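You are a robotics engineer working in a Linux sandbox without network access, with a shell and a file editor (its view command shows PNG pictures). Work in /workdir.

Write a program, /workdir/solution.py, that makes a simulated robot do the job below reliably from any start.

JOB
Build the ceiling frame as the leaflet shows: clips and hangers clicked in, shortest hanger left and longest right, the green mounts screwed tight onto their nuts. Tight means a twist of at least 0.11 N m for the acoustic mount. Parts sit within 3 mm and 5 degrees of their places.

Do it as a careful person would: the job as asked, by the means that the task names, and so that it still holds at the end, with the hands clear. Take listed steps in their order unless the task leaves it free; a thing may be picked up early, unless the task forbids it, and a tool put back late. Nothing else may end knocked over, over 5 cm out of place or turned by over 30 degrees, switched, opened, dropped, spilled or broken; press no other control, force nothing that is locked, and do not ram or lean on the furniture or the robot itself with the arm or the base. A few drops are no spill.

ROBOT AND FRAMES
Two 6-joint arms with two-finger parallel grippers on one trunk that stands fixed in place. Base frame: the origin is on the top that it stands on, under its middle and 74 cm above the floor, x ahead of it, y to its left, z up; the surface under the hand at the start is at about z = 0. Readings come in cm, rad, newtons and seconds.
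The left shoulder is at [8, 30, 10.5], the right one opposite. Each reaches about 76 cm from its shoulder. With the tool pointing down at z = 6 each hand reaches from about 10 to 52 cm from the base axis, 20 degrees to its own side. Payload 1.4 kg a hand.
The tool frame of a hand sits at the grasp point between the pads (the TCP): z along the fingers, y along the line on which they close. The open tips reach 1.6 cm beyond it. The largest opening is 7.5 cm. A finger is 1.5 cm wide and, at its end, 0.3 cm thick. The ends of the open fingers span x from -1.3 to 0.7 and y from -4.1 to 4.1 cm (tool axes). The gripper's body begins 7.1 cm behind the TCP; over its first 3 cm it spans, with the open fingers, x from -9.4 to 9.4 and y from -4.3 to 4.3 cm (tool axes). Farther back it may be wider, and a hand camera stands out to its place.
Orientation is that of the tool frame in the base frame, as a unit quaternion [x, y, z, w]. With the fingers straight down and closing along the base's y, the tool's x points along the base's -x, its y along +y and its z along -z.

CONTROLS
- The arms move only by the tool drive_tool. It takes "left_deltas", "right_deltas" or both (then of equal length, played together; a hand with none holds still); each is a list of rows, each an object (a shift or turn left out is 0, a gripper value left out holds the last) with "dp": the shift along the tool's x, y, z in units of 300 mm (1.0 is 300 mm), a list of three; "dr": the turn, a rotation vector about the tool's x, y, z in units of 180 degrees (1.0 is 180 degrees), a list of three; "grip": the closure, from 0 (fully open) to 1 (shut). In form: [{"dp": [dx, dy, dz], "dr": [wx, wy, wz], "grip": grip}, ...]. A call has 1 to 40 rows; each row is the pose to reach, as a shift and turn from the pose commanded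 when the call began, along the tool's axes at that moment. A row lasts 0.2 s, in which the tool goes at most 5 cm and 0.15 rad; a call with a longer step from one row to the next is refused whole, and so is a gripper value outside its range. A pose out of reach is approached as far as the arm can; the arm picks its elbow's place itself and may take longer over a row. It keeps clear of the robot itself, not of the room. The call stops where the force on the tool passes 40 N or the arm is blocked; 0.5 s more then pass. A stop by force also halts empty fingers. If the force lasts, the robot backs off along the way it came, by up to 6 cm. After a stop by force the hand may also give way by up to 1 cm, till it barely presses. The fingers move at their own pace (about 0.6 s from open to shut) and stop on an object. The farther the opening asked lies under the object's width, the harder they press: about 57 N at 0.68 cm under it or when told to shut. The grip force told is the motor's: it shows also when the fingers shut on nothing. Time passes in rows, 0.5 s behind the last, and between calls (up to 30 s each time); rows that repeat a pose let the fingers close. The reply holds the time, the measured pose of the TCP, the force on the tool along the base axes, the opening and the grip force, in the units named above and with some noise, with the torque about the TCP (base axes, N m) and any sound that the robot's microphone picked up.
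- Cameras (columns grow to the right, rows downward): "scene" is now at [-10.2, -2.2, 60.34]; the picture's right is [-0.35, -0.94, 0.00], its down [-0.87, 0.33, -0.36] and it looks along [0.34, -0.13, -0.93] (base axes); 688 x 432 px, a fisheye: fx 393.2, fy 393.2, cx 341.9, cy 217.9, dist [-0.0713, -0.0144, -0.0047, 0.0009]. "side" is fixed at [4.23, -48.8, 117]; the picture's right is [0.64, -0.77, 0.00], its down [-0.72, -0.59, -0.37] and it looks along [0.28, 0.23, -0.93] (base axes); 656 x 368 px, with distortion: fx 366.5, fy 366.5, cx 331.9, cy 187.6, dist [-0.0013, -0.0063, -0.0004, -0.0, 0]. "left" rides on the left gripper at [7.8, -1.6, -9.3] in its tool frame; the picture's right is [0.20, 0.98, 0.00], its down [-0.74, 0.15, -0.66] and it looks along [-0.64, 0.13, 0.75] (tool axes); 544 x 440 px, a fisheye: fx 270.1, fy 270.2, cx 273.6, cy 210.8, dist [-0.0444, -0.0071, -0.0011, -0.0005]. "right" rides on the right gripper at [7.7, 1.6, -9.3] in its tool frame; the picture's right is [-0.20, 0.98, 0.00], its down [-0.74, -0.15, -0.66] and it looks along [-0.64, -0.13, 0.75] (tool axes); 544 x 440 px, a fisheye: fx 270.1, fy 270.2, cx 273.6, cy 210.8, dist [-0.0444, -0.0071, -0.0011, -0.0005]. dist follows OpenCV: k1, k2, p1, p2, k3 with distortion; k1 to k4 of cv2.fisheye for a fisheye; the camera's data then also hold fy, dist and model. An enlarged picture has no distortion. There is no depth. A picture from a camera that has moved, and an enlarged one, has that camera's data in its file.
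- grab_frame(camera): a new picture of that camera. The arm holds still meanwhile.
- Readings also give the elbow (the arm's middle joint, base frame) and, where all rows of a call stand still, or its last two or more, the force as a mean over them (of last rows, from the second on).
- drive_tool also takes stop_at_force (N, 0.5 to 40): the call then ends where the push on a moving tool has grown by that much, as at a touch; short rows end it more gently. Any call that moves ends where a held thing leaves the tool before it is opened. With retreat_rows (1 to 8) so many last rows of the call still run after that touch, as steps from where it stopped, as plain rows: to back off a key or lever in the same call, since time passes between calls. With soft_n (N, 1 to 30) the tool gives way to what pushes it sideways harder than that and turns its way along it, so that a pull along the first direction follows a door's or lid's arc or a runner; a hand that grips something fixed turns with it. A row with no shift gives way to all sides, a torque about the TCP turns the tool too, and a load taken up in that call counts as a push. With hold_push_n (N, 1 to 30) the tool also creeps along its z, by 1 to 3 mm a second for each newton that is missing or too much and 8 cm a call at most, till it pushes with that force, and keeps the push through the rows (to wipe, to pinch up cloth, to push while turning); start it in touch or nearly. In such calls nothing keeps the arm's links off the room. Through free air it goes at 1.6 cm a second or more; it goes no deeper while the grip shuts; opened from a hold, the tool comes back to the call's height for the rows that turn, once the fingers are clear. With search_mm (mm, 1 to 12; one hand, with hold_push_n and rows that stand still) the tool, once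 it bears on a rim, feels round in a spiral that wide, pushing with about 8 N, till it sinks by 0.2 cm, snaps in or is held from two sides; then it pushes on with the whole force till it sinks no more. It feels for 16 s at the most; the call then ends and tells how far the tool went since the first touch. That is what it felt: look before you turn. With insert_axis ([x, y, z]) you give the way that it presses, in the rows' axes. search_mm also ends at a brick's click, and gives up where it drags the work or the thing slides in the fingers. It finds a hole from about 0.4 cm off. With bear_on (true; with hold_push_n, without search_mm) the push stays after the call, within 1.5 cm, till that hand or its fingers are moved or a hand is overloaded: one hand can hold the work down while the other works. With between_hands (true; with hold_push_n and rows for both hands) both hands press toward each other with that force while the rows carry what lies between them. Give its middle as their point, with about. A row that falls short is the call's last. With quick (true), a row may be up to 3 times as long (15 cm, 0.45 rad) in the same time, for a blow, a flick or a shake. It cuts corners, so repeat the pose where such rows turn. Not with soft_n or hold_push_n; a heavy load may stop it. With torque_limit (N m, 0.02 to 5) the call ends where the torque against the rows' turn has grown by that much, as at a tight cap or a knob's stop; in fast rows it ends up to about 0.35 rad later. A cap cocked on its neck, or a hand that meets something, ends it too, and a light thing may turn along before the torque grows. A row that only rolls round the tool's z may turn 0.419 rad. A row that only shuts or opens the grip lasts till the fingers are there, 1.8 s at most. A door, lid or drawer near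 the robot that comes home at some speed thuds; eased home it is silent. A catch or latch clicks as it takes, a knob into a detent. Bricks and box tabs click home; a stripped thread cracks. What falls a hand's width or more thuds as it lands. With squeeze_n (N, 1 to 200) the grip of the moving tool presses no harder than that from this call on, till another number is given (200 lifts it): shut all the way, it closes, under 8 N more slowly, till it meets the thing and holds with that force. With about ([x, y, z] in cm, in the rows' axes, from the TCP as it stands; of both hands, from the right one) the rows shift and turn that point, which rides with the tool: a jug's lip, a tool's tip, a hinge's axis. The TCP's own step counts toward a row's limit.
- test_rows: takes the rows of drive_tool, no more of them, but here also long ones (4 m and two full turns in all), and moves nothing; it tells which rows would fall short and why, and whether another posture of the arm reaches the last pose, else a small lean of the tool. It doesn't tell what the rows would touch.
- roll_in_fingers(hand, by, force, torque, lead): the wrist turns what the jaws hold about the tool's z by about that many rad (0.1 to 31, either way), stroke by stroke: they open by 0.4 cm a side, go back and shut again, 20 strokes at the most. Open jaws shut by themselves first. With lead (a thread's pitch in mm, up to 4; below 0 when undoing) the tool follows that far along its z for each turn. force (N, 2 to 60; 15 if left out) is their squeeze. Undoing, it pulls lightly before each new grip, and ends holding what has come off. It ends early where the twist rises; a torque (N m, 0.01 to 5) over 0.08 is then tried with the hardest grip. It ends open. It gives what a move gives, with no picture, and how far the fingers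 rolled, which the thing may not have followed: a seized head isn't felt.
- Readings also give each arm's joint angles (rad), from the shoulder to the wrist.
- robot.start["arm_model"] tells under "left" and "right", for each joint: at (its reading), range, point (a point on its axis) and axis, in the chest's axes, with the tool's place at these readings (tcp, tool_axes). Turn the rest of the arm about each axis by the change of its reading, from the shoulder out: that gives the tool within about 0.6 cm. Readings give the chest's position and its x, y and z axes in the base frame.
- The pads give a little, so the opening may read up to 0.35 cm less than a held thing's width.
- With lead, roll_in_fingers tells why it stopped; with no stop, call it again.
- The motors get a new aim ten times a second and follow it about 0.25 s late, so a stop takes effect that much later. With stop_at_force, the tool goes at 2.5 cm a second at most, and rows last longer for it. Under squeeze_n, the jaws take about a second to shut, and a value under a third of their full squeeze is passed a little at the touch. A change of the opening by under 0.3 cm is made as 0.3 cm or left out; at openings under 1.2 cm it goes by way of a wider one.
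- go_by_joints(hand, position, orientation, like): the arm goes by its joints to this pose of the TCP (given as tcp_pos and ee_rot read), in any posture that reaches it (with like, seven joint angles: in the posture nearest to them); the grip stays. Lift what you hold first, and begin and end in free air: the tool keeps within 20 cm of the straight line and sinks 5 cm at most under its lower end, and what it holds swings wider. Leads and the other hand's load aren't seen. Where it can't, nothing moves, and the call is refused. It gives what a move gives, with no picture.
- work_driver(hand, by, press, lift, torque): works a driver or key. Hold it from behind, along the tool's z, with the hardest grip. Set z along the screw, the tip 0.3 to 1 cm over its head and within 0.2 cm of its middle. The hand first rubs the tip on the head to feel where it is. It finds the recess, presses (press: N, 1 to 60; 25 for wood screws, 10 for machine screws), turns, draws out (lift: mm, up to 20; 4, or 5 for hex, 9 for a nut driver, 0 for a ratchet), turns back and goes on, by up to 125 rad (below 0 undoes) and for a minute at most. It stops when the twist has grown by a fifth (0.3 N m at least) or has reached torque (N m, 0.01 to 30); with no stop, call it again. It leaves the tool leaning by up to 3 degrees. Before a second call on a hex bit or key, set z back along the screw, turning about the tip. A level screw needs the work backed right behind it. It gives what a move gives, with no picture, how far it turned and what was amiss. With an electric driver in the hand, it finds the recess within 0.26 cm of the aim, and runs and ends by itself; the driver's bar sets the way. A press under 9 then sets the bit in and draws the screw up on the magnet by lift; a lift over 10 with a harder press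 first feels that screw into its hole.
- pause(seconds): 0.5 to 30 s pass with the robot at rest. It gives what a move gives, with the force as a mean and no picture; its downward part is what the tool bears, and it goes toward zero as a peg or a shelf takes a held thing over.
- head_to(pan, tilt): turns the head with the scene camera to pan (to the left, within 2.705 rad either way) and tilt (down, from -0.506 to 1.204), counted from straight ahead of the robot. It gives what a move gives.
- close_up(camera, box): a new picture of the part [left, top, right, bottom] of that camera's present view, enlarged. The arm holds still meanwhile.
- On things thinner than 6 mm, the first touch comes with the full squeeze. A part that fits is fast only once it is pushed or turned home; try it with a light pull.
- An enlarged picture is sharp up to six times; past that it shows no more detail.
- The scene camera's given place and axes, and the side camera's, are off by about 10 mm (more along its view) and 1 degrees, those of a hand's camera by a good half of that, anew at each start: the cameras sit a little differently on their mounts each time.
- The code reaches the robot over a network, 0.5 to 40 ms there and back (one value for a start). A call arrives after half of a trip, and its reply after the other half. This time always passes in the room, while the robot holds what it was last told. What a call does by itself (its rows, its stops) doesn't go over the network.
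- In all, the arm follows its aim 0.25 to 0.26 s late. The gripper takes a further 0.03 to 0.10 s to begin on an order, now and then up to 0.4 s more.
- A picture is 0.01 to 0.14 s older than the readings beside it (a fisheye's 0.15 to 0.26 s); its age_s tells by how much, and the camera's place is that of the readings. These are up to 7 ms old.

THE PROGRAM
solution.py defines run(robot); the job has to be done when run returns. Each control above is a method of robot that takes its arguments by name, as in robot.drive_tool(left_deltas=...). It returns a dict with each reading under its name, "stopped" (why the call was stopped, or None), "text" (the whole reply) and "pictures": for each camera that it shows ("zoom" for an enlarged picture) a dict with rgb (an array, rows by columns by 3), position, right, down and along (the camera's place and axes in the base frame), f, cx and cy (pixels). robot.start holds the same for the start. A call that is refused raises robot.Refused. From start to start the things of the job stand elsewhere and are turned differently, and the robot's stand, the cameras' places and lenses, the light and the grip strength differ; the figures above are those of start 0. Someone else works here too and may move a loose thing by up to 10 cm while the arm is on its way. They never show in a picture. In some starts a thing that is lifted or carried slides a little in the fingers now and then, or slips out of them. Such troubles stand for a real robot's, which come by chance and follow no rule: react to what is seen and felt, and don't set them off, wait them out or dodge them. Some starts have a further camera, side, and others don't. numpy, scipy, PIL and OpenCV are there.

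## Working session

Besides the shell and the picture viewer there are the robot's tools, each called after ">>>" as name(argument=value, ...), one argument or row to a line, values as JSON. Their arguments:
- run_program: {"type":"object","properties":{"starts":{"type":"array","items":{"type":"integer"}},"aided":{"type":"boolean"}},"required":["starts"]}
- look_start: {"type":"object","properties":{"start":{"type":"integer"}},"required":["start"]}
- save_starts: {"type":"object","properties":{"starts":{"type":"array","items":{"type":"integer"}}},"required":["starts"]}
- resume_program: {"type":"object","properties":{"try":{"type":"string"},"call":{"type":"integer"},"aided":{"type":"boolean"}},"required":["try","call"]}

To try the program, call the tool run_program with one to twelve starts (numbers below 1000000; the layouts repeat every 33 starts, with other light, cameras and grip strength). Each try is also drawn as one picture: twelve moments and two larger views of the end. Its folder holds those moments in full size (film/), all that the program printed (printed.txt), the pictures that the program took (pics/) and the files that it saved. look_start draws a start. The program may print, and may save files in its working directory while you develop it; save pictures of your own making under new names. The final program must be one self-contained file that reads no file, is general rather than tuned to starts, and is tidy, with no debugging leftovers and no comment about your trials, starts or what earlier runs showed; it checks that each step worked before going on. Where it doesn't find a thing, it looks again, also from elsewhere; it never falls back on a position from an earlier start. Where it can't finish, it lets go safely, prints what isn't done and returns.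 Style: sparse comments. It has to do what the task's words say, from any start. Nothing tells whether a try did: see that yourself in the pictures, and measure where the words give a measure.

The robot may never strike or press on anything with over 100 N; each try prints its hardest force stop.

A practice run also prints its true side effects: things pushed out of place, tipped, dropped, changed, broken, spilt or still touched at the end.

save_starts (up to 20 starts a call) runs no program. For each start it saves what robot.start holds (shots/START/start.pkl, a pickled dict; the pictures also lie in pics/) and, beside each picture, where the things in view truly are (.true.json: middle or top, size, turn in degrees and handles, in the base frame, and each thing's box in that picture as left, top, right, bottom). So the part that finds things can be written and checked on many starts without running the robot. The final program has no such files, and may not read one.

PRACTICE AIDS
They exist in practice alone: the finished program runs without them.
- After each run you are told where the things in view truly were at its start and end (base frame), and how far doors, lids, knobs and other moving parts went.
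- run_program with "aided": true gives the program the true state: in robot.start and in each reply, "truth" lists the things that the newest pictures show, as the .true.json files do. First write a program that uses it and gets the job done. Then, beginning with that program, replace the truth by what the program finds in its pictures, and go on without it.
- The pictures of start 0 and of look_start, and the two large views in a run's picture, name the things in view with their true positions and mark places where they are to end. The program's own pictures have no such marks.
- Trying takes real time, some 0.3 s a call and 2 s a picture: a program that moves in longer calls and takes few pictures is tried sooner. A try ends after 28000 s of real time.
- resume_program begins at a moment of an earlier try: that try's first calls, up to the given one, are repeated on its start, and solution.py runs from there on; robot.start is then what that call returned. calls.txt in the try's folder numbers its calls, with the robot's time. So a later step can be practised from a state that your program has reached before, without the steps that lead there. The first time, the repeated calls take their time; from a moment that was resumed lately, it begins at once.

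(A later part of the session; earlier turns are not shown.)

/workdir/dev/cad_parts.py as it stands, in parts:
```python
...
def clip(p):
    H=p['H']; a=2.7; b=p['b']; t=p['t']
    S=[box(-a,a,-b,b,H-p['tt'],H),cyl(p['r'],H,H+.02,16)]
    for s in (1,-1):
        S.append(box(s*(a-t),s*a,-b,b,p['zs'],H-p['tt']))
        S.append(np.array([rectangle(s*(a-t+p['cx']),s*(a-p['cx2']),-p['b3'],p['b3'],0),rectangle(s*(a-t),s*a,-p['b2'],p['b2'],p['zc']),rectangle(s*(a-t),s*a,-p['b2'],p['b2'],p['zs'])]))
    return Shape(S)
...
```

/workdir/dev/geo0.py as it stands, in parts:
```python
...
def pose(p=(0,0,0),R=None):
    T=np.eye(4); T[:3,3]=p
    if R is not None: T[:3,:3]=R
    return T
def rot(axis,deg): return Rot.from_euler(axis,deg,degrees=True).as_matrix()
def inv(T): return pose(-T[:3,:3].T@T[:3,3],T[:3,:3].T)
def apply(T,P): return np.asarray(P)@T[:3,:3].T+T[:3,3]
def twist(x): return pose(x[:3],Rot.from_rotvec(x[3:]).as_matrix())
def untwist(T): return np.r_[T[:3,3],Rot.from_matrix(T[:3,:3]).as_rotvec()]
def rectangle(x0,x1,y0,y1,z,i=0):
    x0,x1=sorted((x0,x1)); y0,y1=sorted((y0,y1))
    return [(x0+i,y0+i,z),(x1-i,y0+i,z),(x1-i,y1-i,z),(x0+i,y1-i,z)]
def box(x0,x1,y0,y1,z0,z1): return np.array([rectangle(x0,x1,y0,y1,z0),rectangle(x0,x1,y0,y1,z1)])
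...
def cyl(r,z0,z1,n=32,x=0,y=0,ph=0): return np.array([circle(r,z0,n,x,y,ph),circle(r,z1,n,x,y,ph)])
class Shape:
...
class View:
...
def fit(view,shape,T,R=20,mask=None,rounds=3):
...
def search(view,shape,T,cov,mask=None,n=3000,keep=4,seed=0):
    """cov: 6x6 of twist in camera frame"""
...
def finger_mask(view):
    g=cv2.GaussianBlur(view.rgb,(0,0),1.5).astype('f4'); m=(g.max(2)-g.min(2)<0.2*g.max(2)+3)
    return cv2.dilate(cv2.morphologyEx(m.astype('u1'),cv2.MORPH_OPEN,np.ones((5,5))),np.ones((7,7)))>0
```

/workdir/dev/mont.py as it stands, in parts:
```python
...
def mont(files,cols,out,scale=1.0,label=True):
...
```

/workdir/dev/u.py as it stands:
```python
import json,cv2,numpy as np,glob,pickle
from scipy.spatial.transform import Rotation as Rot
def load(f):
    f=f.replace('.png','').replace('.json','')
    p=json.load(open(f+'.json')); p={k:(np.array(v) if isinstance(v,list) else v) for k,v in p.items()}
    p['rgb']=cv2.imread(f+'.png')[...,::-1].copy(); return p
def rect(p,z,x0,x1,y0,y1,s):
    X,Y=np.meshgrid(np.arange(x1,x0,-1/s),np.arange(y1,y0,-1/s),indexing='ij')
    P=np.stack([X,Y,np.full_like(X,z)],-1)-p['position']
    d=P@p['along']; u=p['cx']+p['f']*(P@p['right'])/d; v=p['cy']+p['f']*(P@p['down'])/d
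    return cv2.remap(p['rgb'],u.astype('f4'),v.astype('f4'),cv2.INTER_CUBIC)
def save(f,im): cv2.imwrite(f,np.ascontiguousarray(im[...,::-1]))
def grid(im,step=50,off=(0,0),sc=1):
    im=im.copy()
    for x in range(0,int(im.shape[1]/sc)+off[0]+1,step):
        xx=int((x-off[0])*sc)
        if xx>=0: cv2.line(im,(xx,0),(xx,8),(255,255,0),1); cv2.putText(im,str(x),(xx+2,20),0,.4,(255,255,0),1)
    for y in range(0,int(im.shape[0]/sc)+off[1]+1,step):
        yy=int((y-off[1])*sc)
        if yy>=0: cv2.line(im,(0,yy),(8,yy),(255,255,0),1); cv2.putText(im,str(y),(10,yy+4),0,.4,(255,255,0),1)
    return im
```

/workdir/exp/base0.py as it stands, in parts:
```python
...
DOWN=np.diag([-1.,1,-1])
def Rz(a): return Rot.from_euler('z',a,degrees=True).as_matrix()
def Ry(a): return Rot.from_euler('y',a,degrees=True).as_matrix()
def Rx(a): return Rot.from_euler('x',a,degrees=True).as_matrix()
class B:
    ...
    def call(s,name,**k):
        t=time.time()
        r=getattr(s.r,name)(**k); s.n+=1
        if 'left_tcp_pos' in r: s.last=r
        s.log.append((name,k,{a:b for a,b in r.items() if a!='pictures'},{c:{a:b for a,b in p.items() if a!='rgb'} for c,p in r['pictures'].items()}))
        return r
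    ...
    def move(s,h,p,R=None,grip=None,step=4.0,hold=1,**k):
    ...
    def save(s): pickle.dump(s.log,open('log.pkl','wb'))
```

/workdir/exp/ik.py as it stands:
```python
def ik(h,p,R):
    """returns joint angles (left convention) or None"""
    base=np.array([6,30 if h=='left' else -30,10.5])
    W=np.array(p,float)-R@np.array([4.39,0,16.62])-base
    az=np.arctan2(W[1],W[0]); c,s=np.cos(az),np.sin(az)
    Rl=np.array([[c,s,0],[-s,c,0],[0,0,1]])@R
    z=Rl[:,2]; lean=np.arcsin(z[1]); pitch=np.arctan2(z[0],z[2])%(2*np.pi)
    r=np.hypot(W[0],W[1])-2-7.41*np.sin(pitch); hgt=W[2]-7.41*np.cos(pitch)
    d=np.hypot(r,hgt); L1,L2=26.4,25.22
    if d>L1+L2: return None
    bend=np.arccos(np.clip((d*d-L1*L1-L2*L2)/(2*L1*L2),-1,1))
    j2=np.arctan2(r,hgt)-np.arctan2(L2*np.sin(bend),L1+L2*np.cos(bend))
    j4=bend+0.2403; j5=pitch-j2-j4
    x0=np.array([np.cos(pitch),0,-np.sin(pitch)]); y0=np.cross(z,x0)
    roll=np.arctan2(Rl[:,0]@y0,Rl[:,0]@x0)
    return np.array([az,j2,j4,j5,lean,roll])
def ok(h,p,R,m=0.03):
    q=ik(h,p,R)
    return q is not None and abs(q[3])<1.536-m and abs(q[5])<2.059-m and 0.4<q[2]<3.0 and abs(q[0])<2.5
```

View /workdir/out/m.png

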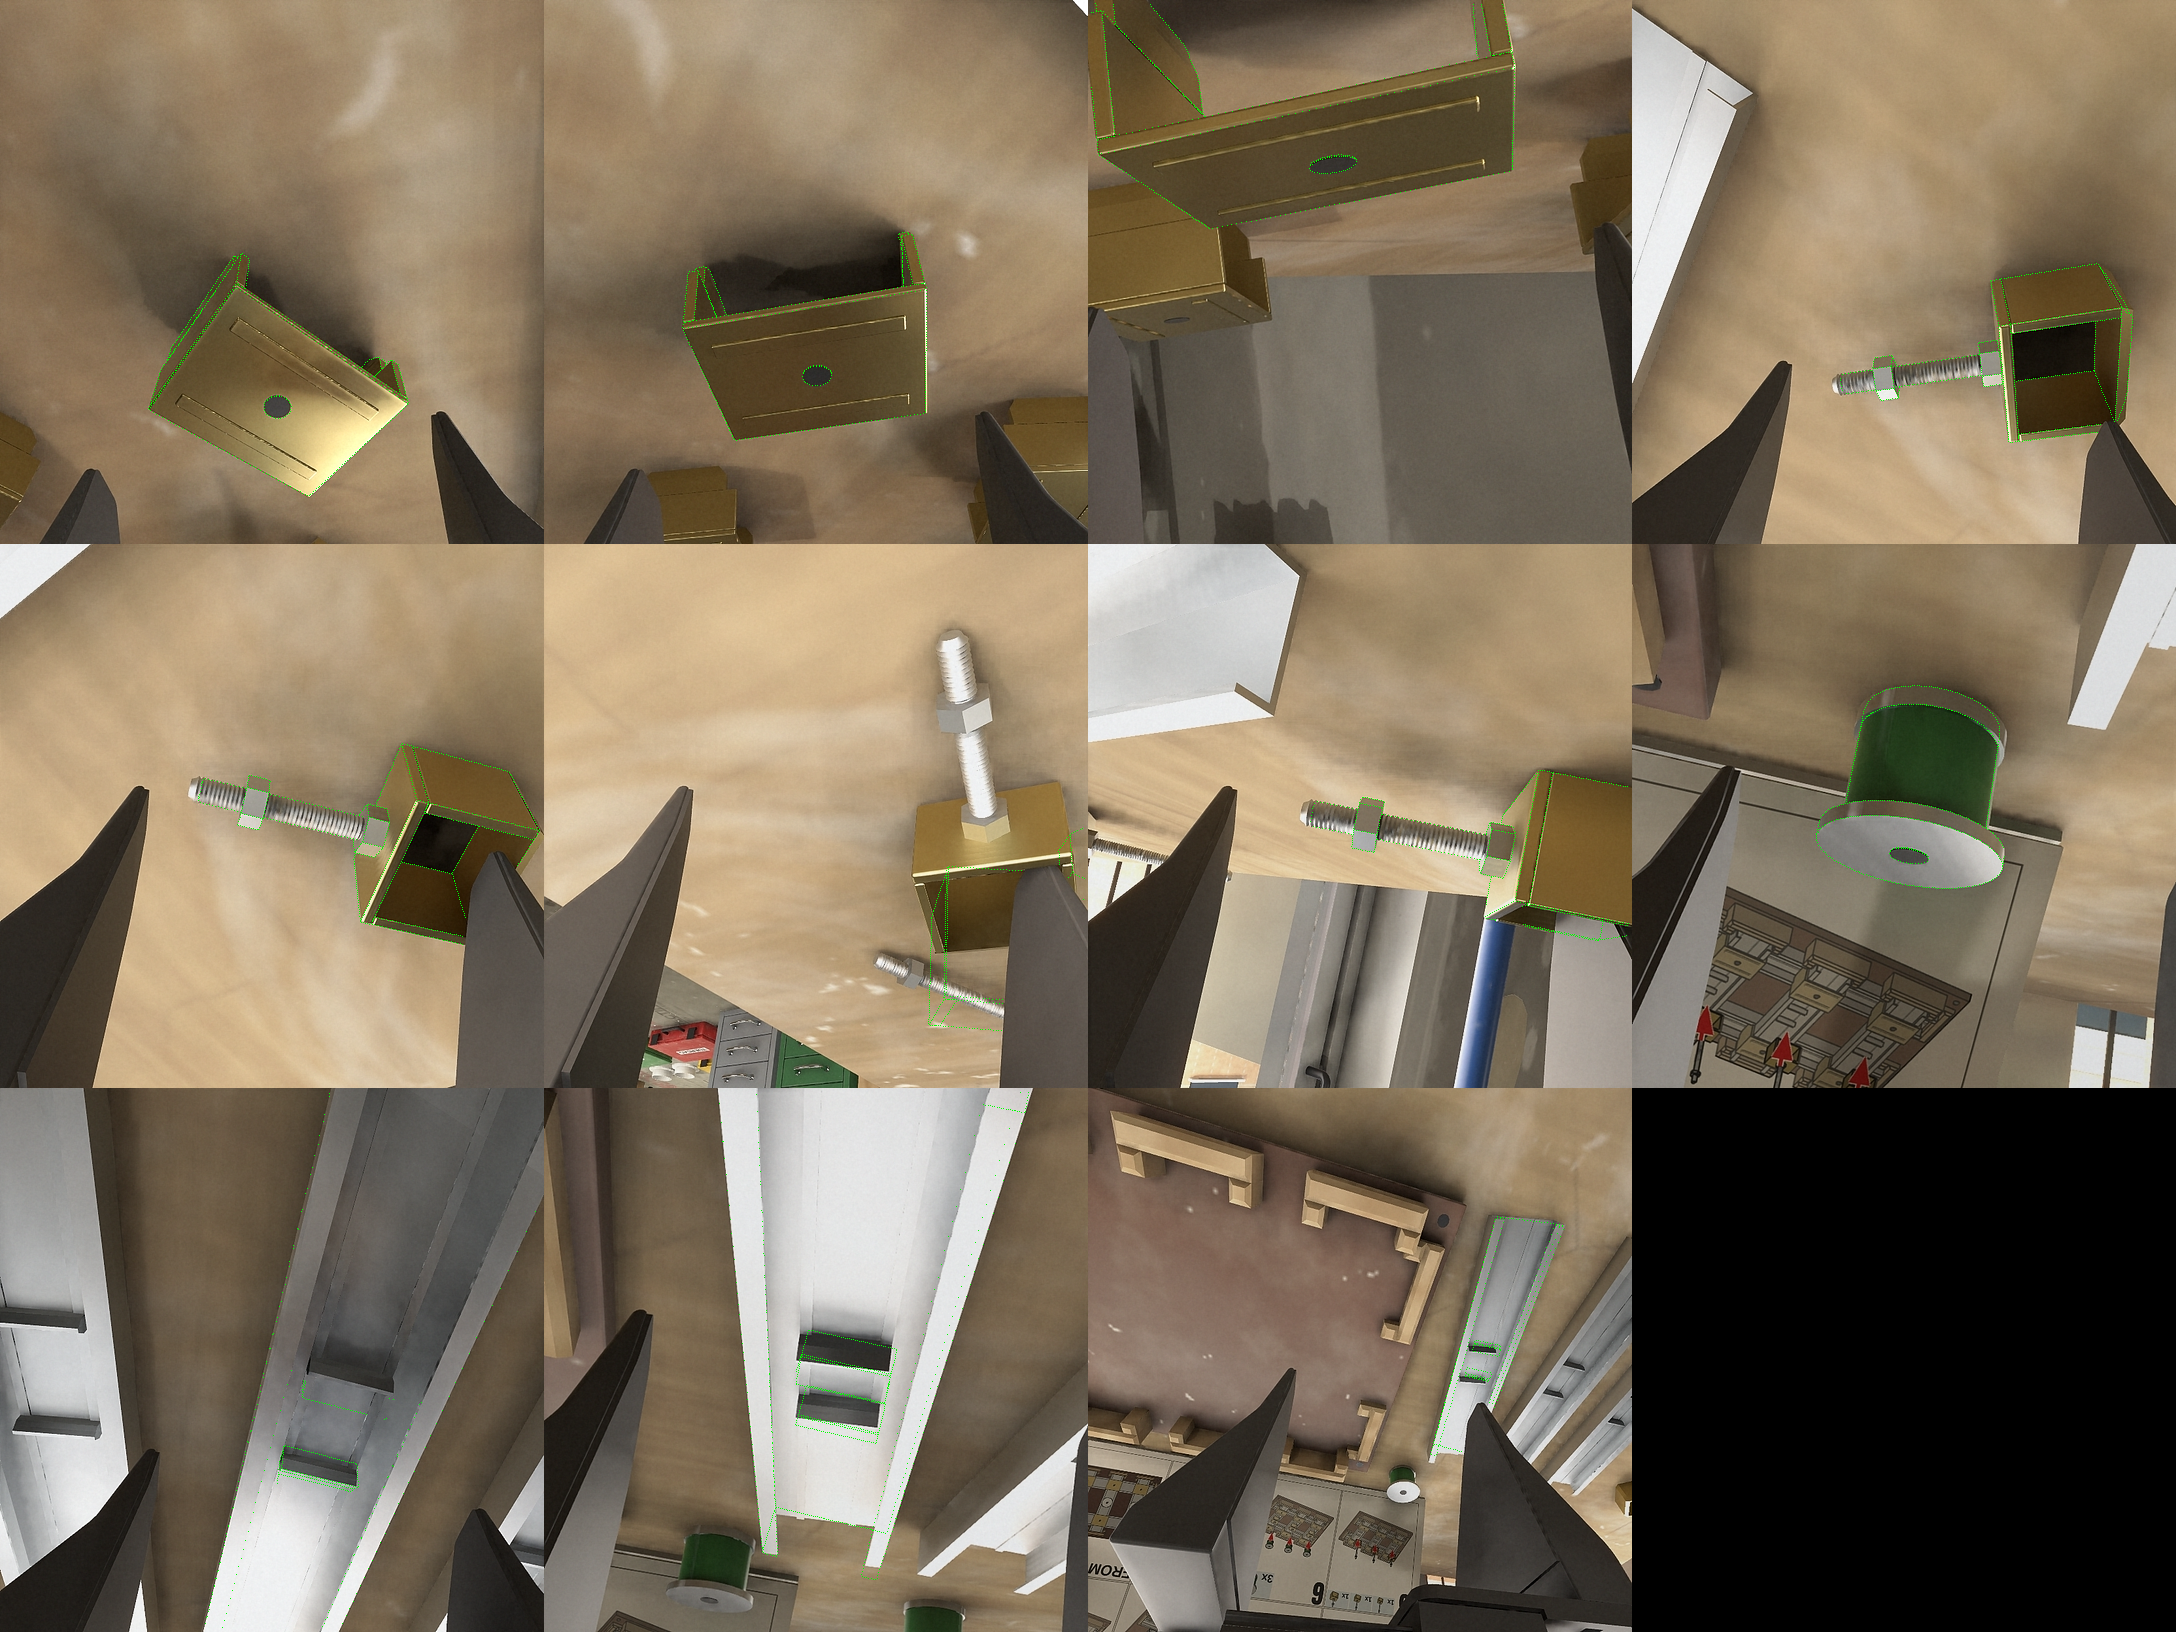

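```bash
cd /workdir; cat >> dev/geo0.py <<'E'
def edgels(view,thr=0.05):
    gx=cv2.Sobel(view.log,cv2.CV_32F,1,0)/4; gy=cv2.Sobel(view.log,cv2.CV_32F,0,1)/4
    a,b,c=(gx*gx).sum(2),(gy*gy).sum(2),(gx*gy).sum(2)
    th=0.5*np.arctan2(2*c,a-b); m=np.sqrt(0.5*(a+b+np.hypot(a-b,2*c)))
    E=cv2.Canny((m*np.cos(th)*1000).astype('i2'),(m*np.sin(th)*1000).astype('i2'),thr*1000,thr*1800,L2gradient=True)>0
    v,u=np.nonzero(E); return np.c_[u,v].astype(float),th[v,u]
def on_plane(view,T,uv,z):
    d=np.c_[(uv-view.c)/view.f,np.ones(len(uv))]@T[:3,:3].T
    return T[:2,3]+d[:,:2]*((z-T[2,3])/np.minimum(d[:,2],-1e-3))[:,None]
def outline(pts,z,step=0.5,closed=True):
    pts=np.array(pts,float)[:,:2]; out=[]
    for a,b in list(zip(pts,np.roll(pts,-1,0)))[:None if closed else -1]:
        n=max(1,int(np.linalg.norm(b-a)/step))
        out+=[(*(a+(b-a)*(i+.5)/n),z,np.arctan2(*(b-a)[::-1])) for i in range(n)]
    return out
def scan(view,T,template,yaws,area,res=0.25,tau=0.3):
    template=np.array(template); pad=np.hypot(template[:,0],template[:,1]).max()+1
    o=np.array(area[::2])-pad; n=((np.array(area[1::2])-area[::2])/res).astype(int); m=int(pad/res); N=n+2*m+2
    uv,th=edgels(view); maps={}
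    for z in set(template[:,2]):
        p=on_plane(view,T,uv,z); d=on_plane(view,T,uv+np.c_[-np.sin(th),np.cos(th)],z)-p
        a=np.arctan2(d[:,1],d[:,0]); ij=np.round((p-o)/res).astype(int); ins=((ij>=0)&(ij<N)).all(1)
        M=[]
        for k in range(12):
            sel=ins&(np.abs((a-k*np.pi/12+np.pi/2)%np.pi-np.pi/2)<np.radians(14))
            E=np.ones(N,'u1'); E[ij[sel,0],ij[sel,1]]=0
            M.append(np.exp(-(cv2.distanceTransform(E,cv2.DIST_L2,3).clip(0,99)*res/tau)**2/2))
        M=np.array(M); maps[z]=M-0.5*np.roll(M,6,0)*M
    best=np.zeros(n,'f4'); arg=np.zeros(n,'f4')
    for yaw in yaws:
        R=rot('z',yaw)[:2,:2]; ij=np.round(template[:,:2]@R.T/res+pad/res).astype(int)
        b=np.round((template[:,3]+np.radians(yaw))/np.pi*12).astype(int)%12; acc=np.zeros(n,'f4')
        for (i,j),k,z in zip(ij,b,template[:,2]): acc+=maps[z][k,i:i+n[0],j:j+n[1]]
        up=acc>best; best[up]=acc[up]; arg[up]=yaw
    best/=len(template); i,j=np.nonzero((best>=cv2.dilate(best,np.ones((9,9))))&(best>0.2)); k=np.argsort(-best[i,j])
    return [(float(best[a,b]),area[0]+a*res,area[2]+b*res,float(arg[a,b])) for a,b in zip(i[k],j[k])]
BP=dict(t=1.2,ch=.3,ci=.3,bx=13.5,by=17,w=1.34,g=2.41,pw=1.3,s=10.5,e2=11.56,pl=1.26,h2=2.9,a=7.2,e1=15.06,h1=1.1,sr=.37,sx=12.3,sy=15.8)
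def board(p=BP):
    t=p['t']
    def blk(x0,x1,y0,y1,h): return np.array([rectangle(x0,x1,y0,y1,t),rectangle(x0,x1,y0,y1,t+h-p['ch']),rectangle(x0,x1,y0,y1,t+h,p['ci'])])
    S=[box(-p['bx'],p['bx'],-p['by'],p['by'],0,t)]
    w=p['w']; g=p['g']; pw=p['pw']
    for s in (1,-1):
        for y in (-p['s'],0,p['s']):
            e=p['e2']
            S+=[blk(s*e,s*(e+w),y-g-pw,y+g+pw,p['h2']),blk(s*e,s*(e-p['pl']),y+g,y+g+pw,p['h2']),blk(s*e,s*(e-p['pl']),y-g,y-g-pw,p['h2'])]
        for x in (-p['a'],p['a']):
            e=p['e1']
            S+=[blk(x-g-pw,x+g+pw,s*e,s*(e+w),p['h1']),blk(x+g,x+g+pw,s*e,s*(e-p['pl']),p['h1']),blk(x-g,x-g-pw,s*e,s*(e-p['pl']),p['h1'])]
        for q in (1,-1): S.append(cyl(p['sr'],t,t+0.02,16,s*p['sx'],q*p['sy']))
    return Shape(S)
def find_board(v):
    sh=board(); tpl=outline(rectangle(-13.5,13.5,-17,17,0),1.2,1.5)
    for S in sh.solids:
        if len(S)==3: tpl+=outline(S[1],round(S[1,0,2],2),1.2)
    c=scan(v,v.T,tpl,np.arange(-20,21,2),(20,55,-45,45),0.4,0.4); best=None
    for s0,x,y,a in c[:2]:
        for seed in range(2):
            T=search(v,sh,inv(v.T)@pose([x,y,0],rot('z',a)),np.diag([.5,.5,1,.004,.004,.015])**2,seed=seed); T,s=fit(v,sh,T,R=6)
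            if best is None or s>best[1]: best=(T,s,s0)
    return best
E
cat >> dev/u.py <<'E'
def pin(p,f=None,size=None):
    h,w=p['rgb'].shape[:2]; K=np.array([[p['f'],0,p['cx']],[0,p['fy'],p['cy']],[0,0,1]]); f=f or p['f']; size=size or (w+200,h+200)
    K2=np.array([[f,0,size[0]/2],[0,f,size[1]/2],[0,0,1]])
    m1,m2=cv2.fisheye.initUndistortRectifyMap(K,np.array(p['dist']),np.eye(3),K2,size,cv2.CV_32FC1)
    return {**p,'rgb':cv2.remap(p['rgb'],m1,m2,cv2.INTER_CUBIC,borderMode=cv2.BORDER_REPLICATE),'f':f,'cx':K2[0,2],'cy':K2[1,2]}
E
python3 - <<'E'
import sys,time; sys.path.insert(0,'dev')
from u import *; from geo0 import *
out={}
for s in range(33):
    v=View(pin(load(f'shots/{s}/pics/000_scene'))); t=time.time(); T,sc,s0=find_board(v); W=v.T@T
    out[s]=W; print(s,round(sc,2),round(s0,2),W[:3,3].round(1),np.degrees(untwist(W)[3:]).round(1),end=' | ' if s%2==0 else '\n')
pickle.dump(out,open('out/boards.pkl','wb'))
E
```

```text
0 0.53 0.58 [ 37.4 -16.5  -2. ] [-0.   0.4  0.5] | 1 0.5 0.68 [34.8 12.3 -0.1] [-0.1  0.3  0.1]
2 0.52 0.63 [37.1 -0.6  0.4] [-0.2 -0.7 -0.3] | 3 0.49 0.62 [ 34.5 -11.7   0.5] [ 0.6 -0.3  0.1]
4 0.51 0.62 [ 36.1 -16.7   0.7] [ 0.7 -0.3 -0.4] | 5 0.54 0.63 [38.6 24.2 -0.9] [ 0.4 -0.4  0.5]
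6 0.5 0.57 [ 35.9 -17.2   1.5] [ 0.4 -0.1  0.8] | 7 0.48 0.6 [34.6  4.1 -0.7] [0.5 1.6 0.1]
8 0.51 0.6 [37.1 23.1 -1.1] [0.3 0.2 0.3] | 9 0.5 0.56 [ 36.8 -16.5   1.2] [ 1.4 -0.7  0.5]
10 0.52 0.57 [ 37.6 -16.    1.1] [ 1.1 -0.1  0.8] | 11 0.49 0.65 [29.7 -1.4  0.2] [ 0.7  0.2 -0.7]
12 0.5 0.57 [37.3 23.6 -1.4] [-0.3  0.6 -0.1] | 13 0.45 0.52 [ 34.6 -27.    0.7] [ 0.4  0.4 -0.5]
14 0.5 0.62 [35.6 -8.   1. ] [ 1.   0.5 -0.7] | 15 0.49 0.65 [ 35.9 -17.    0.3] [ 0.6  0.  -0.4]
16 0.48 0.62 [37.1 23.6  0.4] [ 0.1 -0.4 -0.5] | 17 0.5 0.62 [35.9 12.1  0.7] [ 0.7  0.4 -1.2]
18 0.46 0.62 [ 36.1 -16.2  -0.3] [0.6 0.7 0. ] | 19 0.43 0.54 [ 36.8 -26.9  -0.1] [-0.  -0.6 -0.1]
20 0.46 0.54 [ 35.9 -28.2   0.1] [ 0.1 -0.8 -0.7] | 21 0.44 0.49 [ 37.6 -25.7   0.3] [ 0.7 -0.2  0.6]
22 0.51 0.65 [35.8 -6.5 -0.3] [1.  0.2 0.4] | 23 0.52 0.64 [ 35.6 -16.6  -0.3] [ 0.6  0.5 -0.3]
24 0.45 0.53 [34.9 25.1 -1.8] [ 0.5  0.5 -0.1] | 25 0.51 0.63 [35.6 -6.7  0.2] [0.4 0.6 0.6]
26 0.5 0.64 [36.5 -8.3  0.3] [ 0.1 -0.1 -0.6] | 27 0.51 0.59 [ 36.1 -17.8   1. ] [-0.3  0.   0.2]
28 0.51 0.58 [37.  12.5 -1.6] [ 0.6  0.  -0.6] | 29 0.47 0.59 [30.3  9.5  1.5] [ 0.8 -0.4 -0.7]
30 0.51 0.63 [36.1 23.2  0.1] [-0.3  0.2  0. ] | 31 0.53 0.54 [35.7 23.1  1.7] [-0.4 -0.5  0.2]
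32 0.51 0.57 [33.7 -6.9  1.5] [0.3 0.6 0.8] | 
```

```bash
cd /workdir; cat exp/base0.py exp/ik.py - > solution.py <<'E'
def run(robot):
    b=B(robot); rng=np.random.default_rng(1)
    y={1:12.5,0:-17,7:3}
    pan=robot.start['head pan, tilt'][0]
    yb=12.5 if pan>0 else (-17 if pan<-.3 else 3)
    import io,contextlib
    for h in (['left'] if yb>10 else ['right'] if yb<-10 else ['left','right']):
      sy=1 if h=='left' else -1
      with contextlib.redirect_stdout(io.StringIO()):
        b.move(h,[30,sy*30,14],DOWN); n=0
        while n<(26 if abs(yb)>10 else 16):
            p=np.array([rng.uniform(24,42),yb+rng.uniform(-13,13),rng.uniform(9,17)])
            az=np.degrees(np.arctan2(p[1]-sy*30,p[0]-6))
            R=Rz(az)@Ry(-rng.uniform(0,30))@Rx(rng.uniform(-12,12))@Rz(rng.uniform(-100,100))@DOWN
            if not ok(h,p,R,.08) or np.hypot(p[0]-6,p[1]-sy*30)<27: continue
            c=p+R@np.array([7.8,0,-9.3]); d=R@np.array([-.45,0,.89]); hit=c-d*c[2]/d[2]
            if abs(hit[0]-36)>9 or abs(hit[1]-yb)>11: continue
            b.move(h,p,R); n+=1
            b.call('close_up',camera=h,box=[102,0,442,340])
        b.move(h,[30,sy*35,14],DOWN)
    b.save()
E
```

```text
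(no output)
```

>>> run_program(
  starts=[1,0,7],
)

```text
start 1: the program ran to its end; ended at 71 s after 54 calls; force stops 0; side effects: none; picture: runs/007_start1/film.png
truly, at the start (base frame, cm): long channel middle [34.2, -10.5, 0.9], turned 1.0 degrees; long channel middle [41.4, -18.5, 0.9], turned -1.0 degrees; short channel middle [33.6, 36.3, 0.9], turned -170.0 degrees; short channel middle [33.0, 44.5, 0.9], turned 0.0 degrees; short channel middle [34.4, 52.5, 0.9], turned 1.0 degrees; saddle clip middle [18.7, -22.0, 1.6], turned -61.0 degrees; saddle clip middle [20.5, -32.0, 1.6], turned 116.0 degrees; saddle clip middle [36.3, -28.9, 1.6], turned -138.0 degrees; saddle clip middle [38.1, -40.7, 1.6], turned 128.0 degrees; saddle clip middle [47.3, -30.7, 1.6], turned -58.0 degrees; saddle clip middle [55.9, -36.6, 1.6], turned -77.0 degrees; short hanger middle [25.0, 62.0, 1.3], turned -46.0 degrees; medium hanger middle [43.0, 65.0, 1.3], turned 128.0 degrees; long hanger middle [13.9, 63.4, 1.0], turned 32.0 degrees; acoustic mount middle [49.8, 34.4, 1.5], turned -90.0 degrees; acoustic mount middle [54.6, 46.3, 1.5], turned -110.0 degrees
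truly, at the end (base frame, cm): long channel middle [34.2, -10.5, 0.9], turned 1.0 degrees; long channel middle [41.4, -18.5, 0.9], turned -1.0 degrees; short channel middle [33.6, 36.3, 0.9], turned -170.0 degrees; short channel middle [33.0, 44.5, 0.9], turned 0.0 degrees; short channel middle [34.4, 52.5, 0.9], turned 1.0 degrees; saddle clip middle [18.7, -22.0, 1.6], turned -61.0 degrees; saddle clip middle [20.5, -32.0, 1.6], turned 116.0 degrees; saddle clip middle [36.3, -28.9, 1.6], turned -138.0 degrees; saddle clip middle [38.1, -40.7, 1.6], turned 128.0 degrees; saddle clip middle [47.3, -30.7, 1.6], turned -58.0 degrees; saddle clip middle [55.9, -36.6, 1.6], turned -77.0 degrees; short hanger middle [25.0, 62.0, 1.3], turned -46.0 degrees; medium hanger middle [43.0, 65.0, 1.3], turned 128.0 degrees; long hanger middle [13.9, 63.4, 1.0], turned 32.0 degrees; acoustic mount middle [49.8, 34.4, 1.5], turned -90.0 degrees; acoustic mount middle [54.6, 46.3, 1.5], turned -110.0 degrees

start 0: the program ran to its end; ended at 75 s after 54 calls; force stops 0; side effects: none; picture: runs/007_start0/film.png
truly, at the start (base frame, cm): long channel middle [33.3, -37.6, 0.9], turned 177.0 degrees; long channel middle [24.8, -46.5, 0.9], turned -3.0 degrees; short channel middle [30.0, 5.6, 0.9], turned -5.0 degrees; short channel middle [33.1, 14.6, 0.9], turned -3.0 degrees; short channel middle [25.9, 25.4, 0.9], turned -2.0 degrees; saddle clip middle [15.7, -60.3, 1.6], turned -174.0 degrees; saddle clip middle [24.7, -71.5, 1.6], turned -103.0 degrees; saddle clip middle [30.1, -55.8, 1.6], turned -113.0 degrees; saddle clip middle [32.9, -70.3, 1.6], turned 54.0 degrees; saddle clip middle [51.2, -61.1, 1.6], turned 5.0 degrees; saddle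 clip middle [55.6, -70.0, 1.6], turned -142.0 degrees; short hanger middle [33.0, 35.4, 1.3], turned 150.0 degrees; medium hanger middle [51.3, 27.1, 1.3], turned 9.0 degrees; long hanger middle [20.1, 35.8, 1.0], turned 151.0 degrees; acoustic mount middle [55.7, 8.6, 1.5], turned -62.0 degrees; acoustic mount middle [48.6, 10.0, 1.5], turned -17.0 degrees
truly, at the end (base frame, cm): long channel middle [33.3, -37.6, 0.9], turned 177.0 degrees; long channel middle [24.8, -46.5, 0.9], turned -3.0 degrees; short channel middle [30.0, 5.6, 0.9], turned -5.0 degrees; short channel middle [33.1, 14.6, 0.9], turned -3.0 degrees; short channel middle [25.9, 25.4, 0.9], turned -2.0 degrees; saddle clip middle [15.7, -60.3, 1.6], turned -174.0 degrees; saddle clip middle [24.7, -71.5, 1.6], turned -103.0 degrees; saddle clip middle [30.1, -55.8, 1.6], turned -113.0 degrees; saddle clip middle [32.9, -70.3, 1.6], turned 54.0 degrees; saddle clip middle [51.2, -61.1, 1.6], turned 5.0 degrees; saddle clip middle [55.6, -70.0, 1.6], turned -142.0 degrees; short hanger middle [33.0, 35.4, 1.3], turned 150.0 degrees; medium hanger middle [51.3, 27.1, 1.3], turned 9.0 degrees; long hanger middle [20.1, 35.8, 1.0], turned 151.0 degrees; acoustic mount middle [55.7, 8.6, 1.5], turned -62.0 degrees; acoustic mount middle [48.6, 10.0, 1.5], turned -17.0 degrees

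start 7: the program ran to its end; ended at 89 s after 68 calls; force stops 0; side effects: none; picture: runs/007_start7/film.png
truly, at the start (base frame, cm): long channel middle [21.0, -17.8, 0.9], turned -14.0 degrees; long channel middle [43.9, -28.9, 0.9], turned 0.0 degrees; short channel middle [33.9, 25.4, 0.9], turned 6.0 degrees; short channel middle [33.0, 34.5, 0.9], turned 0.0 degrees; short channel middle [38.2, 46.0, 0.9], turned 176.0 degrees; saddle clip middle [21.5, -39.0, 1.6], turned 3.0 degrees; saddle clip middle [10.8, -46.8, 1.6], turned -96.0 degrees; saddle clip middle [29.6, -41.3, 1.6], turned -129.0 degrees; saddle clip middle [27.5, -50.3, 1.6], turned -108.0 degrees; saddle clip middle [44.2, -47.2, 1.6], turned 171.0 degrees; saddle clip middle [53.5, -51.2, 1.6], turned 176.0 degrees; short hanger middle [34.5, 53.2, 1.3], turned -174.0 degrees; medium hanger middle [54.2, 55.1, 1.3], turned 148.0 degrees; long hanger middle [18.5, 47.1, 1.0], turned -121.0 degrees; acoustic mount middle [50.9, 30.4, 1.5], turned -71.0 degrees; acoustic mount middle [60.0, 32.5, 1.5], turned 45.0 degrees
truly, at the end (base frame, cm): long channel middle [21.0, -17.8, 0.9], turned -14.0 degrees; long channel middle [43.9, -28.9, 0.9], turned 0.0 degrees; short channel middle [33.9, 25.4, 0.9], turned 6.0 degrees; short channel middle [33.0, 34.5, 0.9], turned 0.0 degrees; short channel middle [38.2, 46.0, 0.9], turned 176.0 degrees; saddle clip middle [21.5, -39.0, 1.6], turned 3.0 degrees; saddle clip middle [10.8, -46.8, 1.6], turned -96.0 degrees; saddle clip middle [29.6, -41.3, 1.6], turned -129.0 degrees; saddle clip middle [27.5, -50.3, 1.6], turned -108.0 degrees; saddle clip middle [44.2, -47.2, 1.6], turned 171.0 degrees; saddle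 clip middle [53.5, -51.2, 1.6], turned 176.0 degrees; short hanger middle [34.5, 53.2, 1.3], turned -174.0 degrees; medium hanger middle [54.2, 55.1, 1.3], turned 148.0 degrees; long hanger middle [18.5, 47.1, 1.0], turned -121.0 degrees; acoustic mount middle [50.9, 30.4, 1.5], turned -71.0 degrees; acoustic mount middle [60.0, 32.5, 1.5], turned 45.0 degrees
```

```bash
cd /workdir; ls runs
```

```text
003_start1
004_start1
005_start1
006_start1
007_start0
007_start1
007_start7
```

```bash
cd /workdir; cat > dev/cal1.py <<'E'
import sys,time; sys.path.insert(0,'dev')
from u import *; from geo0 import *
sh=board(); Bs=pickle.load(open('out/boards.pkl','rb')); D={}
for s in (1,0,7):
    d=f'runs/007_start{s}/'; L=pickle.load(open(d+'log.pkl','rb')); fs=sorted(glob.glob(d+'pics/*zoom.png')); k=0
    B=pose([*Bs[s][:2,3],0])
    for n,kw,r,p in L:
        if n=='drive_tool': last=r
        if n=='close_up':
            h=kw['camera']; v=View(load(fs[k])); k+=1; m=finger_mask(v); best=None
            for seed in range(3):
                T=search(v,sh,inv(v.T)@B,np.diag([1,1,1,.05,.05,.05])**2,m,seed=seed); T,sc=fit(v,sh,T,R=10,mask=m)
                if best is None or sc>best[1]: best=(T,sc)
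            D.setdefault((s,h),[]).append(dict(T=best[0],sc=best[1],cam=v.T,q=last[h+'_joint angles'],tool=pose(last[h+'_tcp_pos'],Rot.from_quat(last[h+'_ee_rot']).as_matrix()),r=r))
pickle.dump(D,open('out/cal.pkl','wb'))
for k,v in D.items(): print(k,[round(x['sc'],2) for x in v])
print(D[(1,'left')][0]['r'])
E
time python3 dev/cal1.py
cat > dev/cal2.py <<'E'
import sys,time; sys.path.insert(0,'dev')
from u import *; from geo0 import *
from scipy.optimize import least_squares
np.set_printoptions(precision=2,suppress=True,linewidth=170)
D=pickle.load(open('out/cal.pkl','rb'))
AM=pickle.load(open('shots/0/start.pkl','rb'))['arm_model']
def axes(h,q):
    m=AM[h]; T=pose([0,0,10.5]); P=[];A=[]
    for j in (0,1,3,4,5,6):
        p=np.array(m['point'][j]); a=np.array(m['axis'][j]); a/=np.linalg.norm(a)
        P.append(apply(T,p)); A.append(T[:3,:3]@a)
        T=T@pose(p)@twist(np.r_[0,0,0,a*(q[j]-m['at'][j])])@pose(-p)
    return np.array(P),np.array(A),T@pose(m['tcp'],np.array(m['tool_axes']).T)
def torque(P,A,tool):
    com=[(P[1]+P[2])/2,(P[2]+P[3])/2,P[4],apply(tool,[-3,0,-10])]; ms=[1.4,1.0,.45,.9]; fr=[1,2,3,5]
    return np.array([sum(m*A[j]@np.cross(c-P[j],[0,0,-.0981]) for c,m,f in zip(com,ms,fr) if f>=j) for j in range(6)])
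for (s,h),V in D.items():
    V=[v for v in V if v['sc']>.5]
    for v in V:
        v['P'],v['A'],t=axes(h,v['q']); v['tau']=torque(v['P'],v['A'],t); v['X']=inv(v['tool'])@v['cam']; v['fk']=untwist(inv(t)@v['tool'])
    X=V[0]['X']; print(s,h,'X',X[:3,3],np.std([untwist(inv(X)@v['X']) for v in V],0)*[10,10,10,57,57,57],'fk',np.std([v['fk'] for v in V],0)*[10,10,10,57,57,57])
    B0=V[0]['cam']@V[0]['T']
    def res(x,mode):
        B=pose([B0[0,3]+x[0],B0[1,3]+x[1],0],rot('z',x[2])); out=[]
        for v in V:
            dq=x[9:15]+(x[15:21]*v['tau'] if mode>0 else 0)+(x[21:27]*np.tanh(v['tau']/.05) if mode>1 else 0); T=np.eye(4)
            for p,a,d in zip(v['P'],v['A'],dq): T=T@pose(p)@twist(np.r_[0,0,0,a*np.radians(d)])@pose(-p)
            C=T@v['cam']@twist(np.r_[x[3:6],np.radians(x[6:9])]); C=(pose(x[27:30])@twist(np.r_[0,0,0,np.radians(x[30:32]),0])@C) if mode>2 else C
            e=untwist(inv(C@inv(v['X']))@B@inv(v['T'])@inv(v['X'])); out.append(e*[10,10,10,57.3*3,57.3*3,57.3*3])
        return np.r_[np.ravel(out),x[3:]*.05]
    for mode in (0,1,2,3):
        r=least_squares(res,np.zeros(32),args=(mode,),loss='soft_l1'); e=r.fun[:6*len(V)].reshape(-1,6)/[1,1,1,3,3,3]; x=r.x
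        print(' mode',mode,'rms',e.std(0),'cam',x[3:9],'off',x[9:15],*(('k',x[15:21]) if mode else ()),*(('bl',x[21:27]) if mode>1 else ()),*(('base',x[27:32]) if mode>2 else ()))
E
python3 dev/cal2.py
```

```text
(1, 'left') [np.float64(0.61), np.float64(0.61), np.float64(0.62), np.float64(0.63), np.float64(0.64), np.float64(0.61), np.float64(0.61), np.float64(0.61), np.float64(0.62), np.float64(0.61), np.float64(0.6), np.float64(0.63), np.float64(0.61), np.float64(0.65), np.float64(0.64), np.float64(0.62), np.float64(0.54), np.float64(0.55), np.float64(0.65), np.float64(0.59), np.float64(0.65), np.float64(0.66), np.float64(0.59), np.float64(0.67), np.float64(0.62), np.float64(0.64)]
(0, 'right') [np.float64(0.47), np.float64(0.5), np.float64(0.48), np.float64(0.45), np.float64(0.49), np.float64(0.49), np.float64(0.5), np.float64(0.52), np.float64(0.51), np.float64(0.45), np.float64(0.51), np.float64(0.49), np.float64(0.51), np.float64(0.5), np.float64(0.48), np.float64(0.49), np.float64(0.48), np.float64(0.51), np.float64(0.52), np.float64(0.49), np.float64(0.45), np.float64(0.45), np.float64(0.46), np.float64(0.5), np.float64(0.49), np.float64(0.45)]
(7, 'left') [np.float64(0.39), np.float64(0.57), np.float64(0.56), np.float64(0.59), np.float64(0.59), np.float64(0.57), np.float64(0.57), np.float64(0.54), np.float64(0.6), np.float64(0.56), np.float64(0.57), np.float64(0.61), np.float64(0.54), np.float64(0.55), np.float64(0.61), np.float64(0.62)]
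(7, 'right') [np.float64(0.57), np.float64(0.52), np.float64(0.58), np.float64(0.56), np.float64(0.55), np.float64(0.55), np.float64(0.52), np.float64(0.57), np.float64(0.55), np.float64(0.55), np.float64(0.53), np.float64(0.51), np.float64(0.52), np.float64(0.53), np.float64(0.54), np.float64(0.57)]
{'stopped': None, 'text': '0.88 times; it has an f, cx and cy of its own', '0.88 times; it has an f, cx and cy of its own': ''}
1 left X [ 7.72 -1.64 -9.39] [0.3  0.31 0.28 0.06 0.09 0.07] fk [0.25 0.26 0.22 0.06 0.07 0.06]
 mode 0 rms [0.75 0.52 0.68 0.14 0.14 0.14] cam [-0.28  0.4  -0.42  0.17 -2.17  1.29] off [-0.   -0.4   1.07  0.31 -0.17  4.56]
 mode 1 rms [0.71 0.47 0.68 0.12 0.14 0.14] cam [-0.44  0.27 -0.3   0.28 -1.65  0.77] off [-0.   -0.89  0.48  0.47 -0.19  3.83] k [-0.    0.05  0.08  0.41  1.03  0.55]
 mode 2 rms [0.71 0.47 0.68 0.12 0.14 0.13] cam [-0.38  0.28 -0.31  0.27 -1.84  0.99] off [-0.01 -0.44  0.26 -4.79 -0.19  4.1 ] k [-0.    0.05  0.07  0.36  1.16 -4.13] bl [-0.   -0.44  0.26  5.27 -0.03  0.29]
 mode 3 rms [0.58 0.45 0.36 0.08 0.05 0.15] cam [-0.96  0.36 -0.42  0.23  0.   -1.14] off [ 0.   -0.21  0.57  0.51 -0.63  1.29] k [-0.    0.06 -0.17  0.54  1.24 -2.94] bl [-0.   -0.21  0.57  0.59 -0.04  0.23] base [ 0.   -0.   -0.59  0.08 -0.75]
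0 right X [ 7.82  1.64 -9.34] [0.57 0.35 0.35 0.08 0.08 0.1 ] fk [0.29 0.3  0.25 0.07 0.04 0.06]
 mode 0 rms [0.38 0.36 0.35 0.12 0.12 0.24] cam [ 0.56 -0.04 -0.54  0.19  0.33  0.68] off [-0.   -0.2   0.71 -0.52  0.31 -0.56]
 mode 1 rms [0.38 0.31 0.39 0.11 0.11 0.19] cam [ 0.43 -0.15 -0.42  0.29  0.68  0.24] off [-0.   -0.63 -0.16 -0.3   0.31 -0.03] k [-0.    0.04  0.13  0.34  0.76  5.17]
 mode 2 rms [0.31 0.31 0.39 0.1  0.13 0.17] cam [ 0.44 -0.15 -0.43  0.31  0.66  0.26] off [ 0.   -0.32 -0.13 -1.15  0.31 -0.11] k [ 0.    0.04  0.15  0.21  0.57 -4.45] bl [ 0.   -0.32 -0.13  0.9   0.04  0.61]
 mode 3 rms [0.33 0.27 0.24 0.06 0.1  0.15] cam [ 0.43 -0.25 -0.34  0.29  0.63  0.23] off [-0.   -0.06  0.95 -1.38 -0.05  0.04] k [-0.    0.04 -0.17  0.44  0.5  -2.95] bl [ 0.   -0.06  0.95  0.51  0.11  0.58] base [-0.   -0.    0.21 -0.11 -0.71]
7 left X [ 7.72 -1.64 -9.4 ] [0.26 0.34 0.29 0.05 0.05 0.05] fk [0.34 0.22 0.18 0.05 0.06 0.05]
 mode 0 rms [0.97 0.63 0.72 0.14 0.17 0.2 ] cam [-0.66 -0.01 -1.54 -0.15  3.44 -3.96] off [-0.   -0.06  0.95  0.56  1.25 -4.23]
 mode 1 rms [0.92 0.58 0.7  0.12 0.18 0.17] cam [-0.45 -0.1  -1.43 -0.01  2.85 -3.18] off [ 0.   -0.63  2.47  0.45  1.23 -3.23] k [-0.    0.03 -0.3   0.72  1.04  3.19]
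 mode 2 rms [0.95 0.56 0.69 0.12 0.17 0.17] cam [-0.28 -0.08 -1.44  0.02  2.38 -2.63] off [ 0.   -0.3   1.19  0.73  1.24 -2.52] k [-0.    0.03 -0.28  0.7   0.16  3.87] bl [ 0.   -0.3   1.19 -0.3   0.16 -0.05]
 mode 3 rms [0.65 0.43 0.25 0.09 0.13 0.13] cam [ 0.42  0.07 -1.53  0.03  0.45 -0.41] off [ 0.   -0.04  1.23  0.75  0.5   0.53] k [ 0.    0.05 -0.4   0.78  1.62 -0.02] bl [ 0.   -0.04  1.23  0.37  0.01  0.18] base [ 0.   -0.   -0.66  0.02 -1.15]
7 right X [ 7.75  1.54 -9.32] [0.32 0.54 0.43 0.05 0.06 0.06] fk [0.26 0.22 0.26 0.07 0.04 0.07]
 mode 0 rms [0.67 0.49 0.35 0.09 0.08 0.17] cam [-0.3   0.1  -0.3  -0.36  1.88 -1.51] off [ 0.    0.05  0.58  1.96 -0.13 -2.14]
 mode 1 rms [0.64 0.47 0.33 0.07 0.08 0.12] cam [-0.17  0.01 -0.22 -0.35  1.46 -1.02] off [ 0.   -0.46  1.91  1.84 -0.1  -2.66] k [ 0.    0.03 -0.24  0.52  0.16  3.94]
 mode 2 rms [0.61 0.45 0.34 0.07 0.09 0.12] cam [-0.25  0.01 -0.2  -0.39  1.72 -1.28] off [ 0.   -0.25  0.96  0.95 -0.07 -2.22] k [ 0.    0.03 -0.24  0.53  1.24  2.54] bl [-0.   -0.25  0.96  0.95 -0.2   0.09]
 mode 3 rms [0.51 0.43 0.18 0.05 0.09 0.1 ] cam [-0.06  0.12 -0.34 -0.41  1.09 -0.59] off [ 0.   -0.41  0.38  1.24 -0.66 -2.85] k [ 0.    0.03 -0.1   0.52  1.04  0.43] bl [-0.   -0.41  0.38  1.24 -0.2   0.18] base [ 0.   -0.   -0.78 -0.58 -0.4 ]
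real	1m28.794s
user	1m26.597s
sys	0m2.621s
```

```bash
cd /workdir; cat exp/base0.py exp/ik.py - > solution.py <<'E'
def run(robot):
    b=B(robot)
    import io,contextlib
    def aim(p,half):
        c=np.array([-8,0,62.]); d=np.array(p)-c
        b.call('head_to',pan=float(np.arctan2(d[1],d[0])),tilt=float(min(1.2,np.arctan2(-d[2],np.hypot(d[0],d[1])))))
        b.call('close_up',camera='scene',box=[342-half,218-half,342+half,218+half])
    with contextlib.redirect_stdout(io.StringIO()):
        for h in ('left','right'):
            s=1 if h=='left' else -1
            b.move(h,[30,30*s,14],DOWN)
            b.move(h,[22,10*s,14],Rz(-60*s)@DOWN)
            for g in (0,.35,.65,1):
                p,R=b.pose(h); b.move(h,p,R,grip=g,hold=4)
                b.call('close_up',camera=h,box=[92,100,452,440])
            b.move(h,[30,30*s,14],DOWN,grip=0)
        for roll in (0,45,90,-45,-90):
            R=Rz(-70)@Ry(-75)@Rz(roll)@DOWN
            b.move('left',[22,-5,30],R); b.move('left',[22,-5,30],R)
            aim(np.array([22,-5,30])-R[:,2]*6,100)
    b.save()
E
```

```text
(no output)
```

>>> run_program(
  starts=[7],
)

```text
start 7: the program ran to its end; ended at 52 s after 42 calls; force stops 0; side effects: none; picture: runs/008_start7/film.png
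truly, at the start (base frame, cm): long channel middle [21.0, -17.8, 0.9], turned -14.0 degrees; long channel middle [43.9, -28.9, 0.9], turned 0.0 degrees; short channel middle [33.9, 25.4, 0.9], turned 6.0 degrees; short channel middle [33.0, 34.5, 0.9], turned 0.0 degrees; short channel middle [38.2, 46.0, 0.9], turned 176.0 degrees; saddle clip middle [21.5, -39.0, 1.6], turned 3.0 degrees; saddle clip middle [10.8, -46.8, 1.6], turned -96.0 degrees; saddle clip middle [29.6, -41.3, 1.6], turned -129.0 degrees; saddle clip middle [27.5, -50.3, 1.6], turned -108.0 degrees; saddle clip middle [44.2, -47.2, 1.6], turned 171.0 degrees; saddle clip middle [53.5, -51.2, 1.6], turned 176.0 degrees; short hanger middle [34.5, 53.2, 1.3], turned -174.0 degrees; medium hanger middle [54.2, 55.1, 1.3], turned 148.0 degrees; long hanger middle [18.5, 47.1, 1.0], turned -121.0 degrees; acoustic mount middle [50.9, 30.4, 1.5], turned -71.0 degrees; acoustic mount middle [60.0, 32.5, 1.5], turned 45.0 degrees
truly, at the end (base frame, cm): long channel middle [21.0, -17.8, 0.9], turned -14.0 degrees; long channel middle [43.9, -28.9, 0.9], turned 0.0 degrees; short channel middle [33.9, 25.4, 0.9], turned 6.0 degrees; short channel middle [33.0, 34.5, 0.9], turned 0.0 degrees; short channel middle [38.2, 46.0, 0.9], turned 176.0 degrees; saddle clip middle [21.5, -39.0, 1.6], turned 3.0 degrees; saddle clip middle [10.8, -46.8, 1.6], turned -96.0 degrees; saddle clip middle [29.6, -41.3, 1.6], turned -129.0 degrees; saddle clip middle [27.5, -50.3, 1.6], turned -108.0 degrees; saddle clip middle [44.2, -47.2, 1.6], turned 171.0 degrees; saddle clip middle [53.5, -51.2, 1.6], turned 176.0 degrees; short hanger middle [34.5, 53.2, 1.3], turned -174.0 degrees; medium hanger middle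 [54.2, 55.1, 1.3], turned 148.0 degrees; long hanger middle [18.5, 47.1, 1.0], turned -121.0 degrees; acoustic mount middle [50.9, 30.4, 1.5], turned -71.0 degrees; acoustic mount middle [60.0, 32.5, 1.5], turned 45.0 degrees
```

```bash
cd /workdir; d=$(ls -d runs/* | tail -1); cd $d/pics; ls *zoom.png | tr '\n' ' '; python3 - <<'E'
import sys; sys.path.insert(0,'/workdir/dev')
from u import *; from mont import mont
fs=sorted(glob.glob('*zoom.png')); g=lambda f,s: cv2.resize((255*(cv2.imread(f)/255)**.6).astype('u1'),(s,s),interpolation=cv2.INTER_AREA)
mont([g(fs[i],544) for i in (0,2,4,8,9,10)],3,'/workdir/out/m.png')
E
```

```text
005_zoom.png 007_zoom.png 009_zoom.png 012_zoom.png 018_zoom.png 020_zoom.png 023_zoom.png 025_zoom.png 031_zoom.png 036_zoom.png 041_zoom.png 046_zoom.png 051_zoom.png 
```

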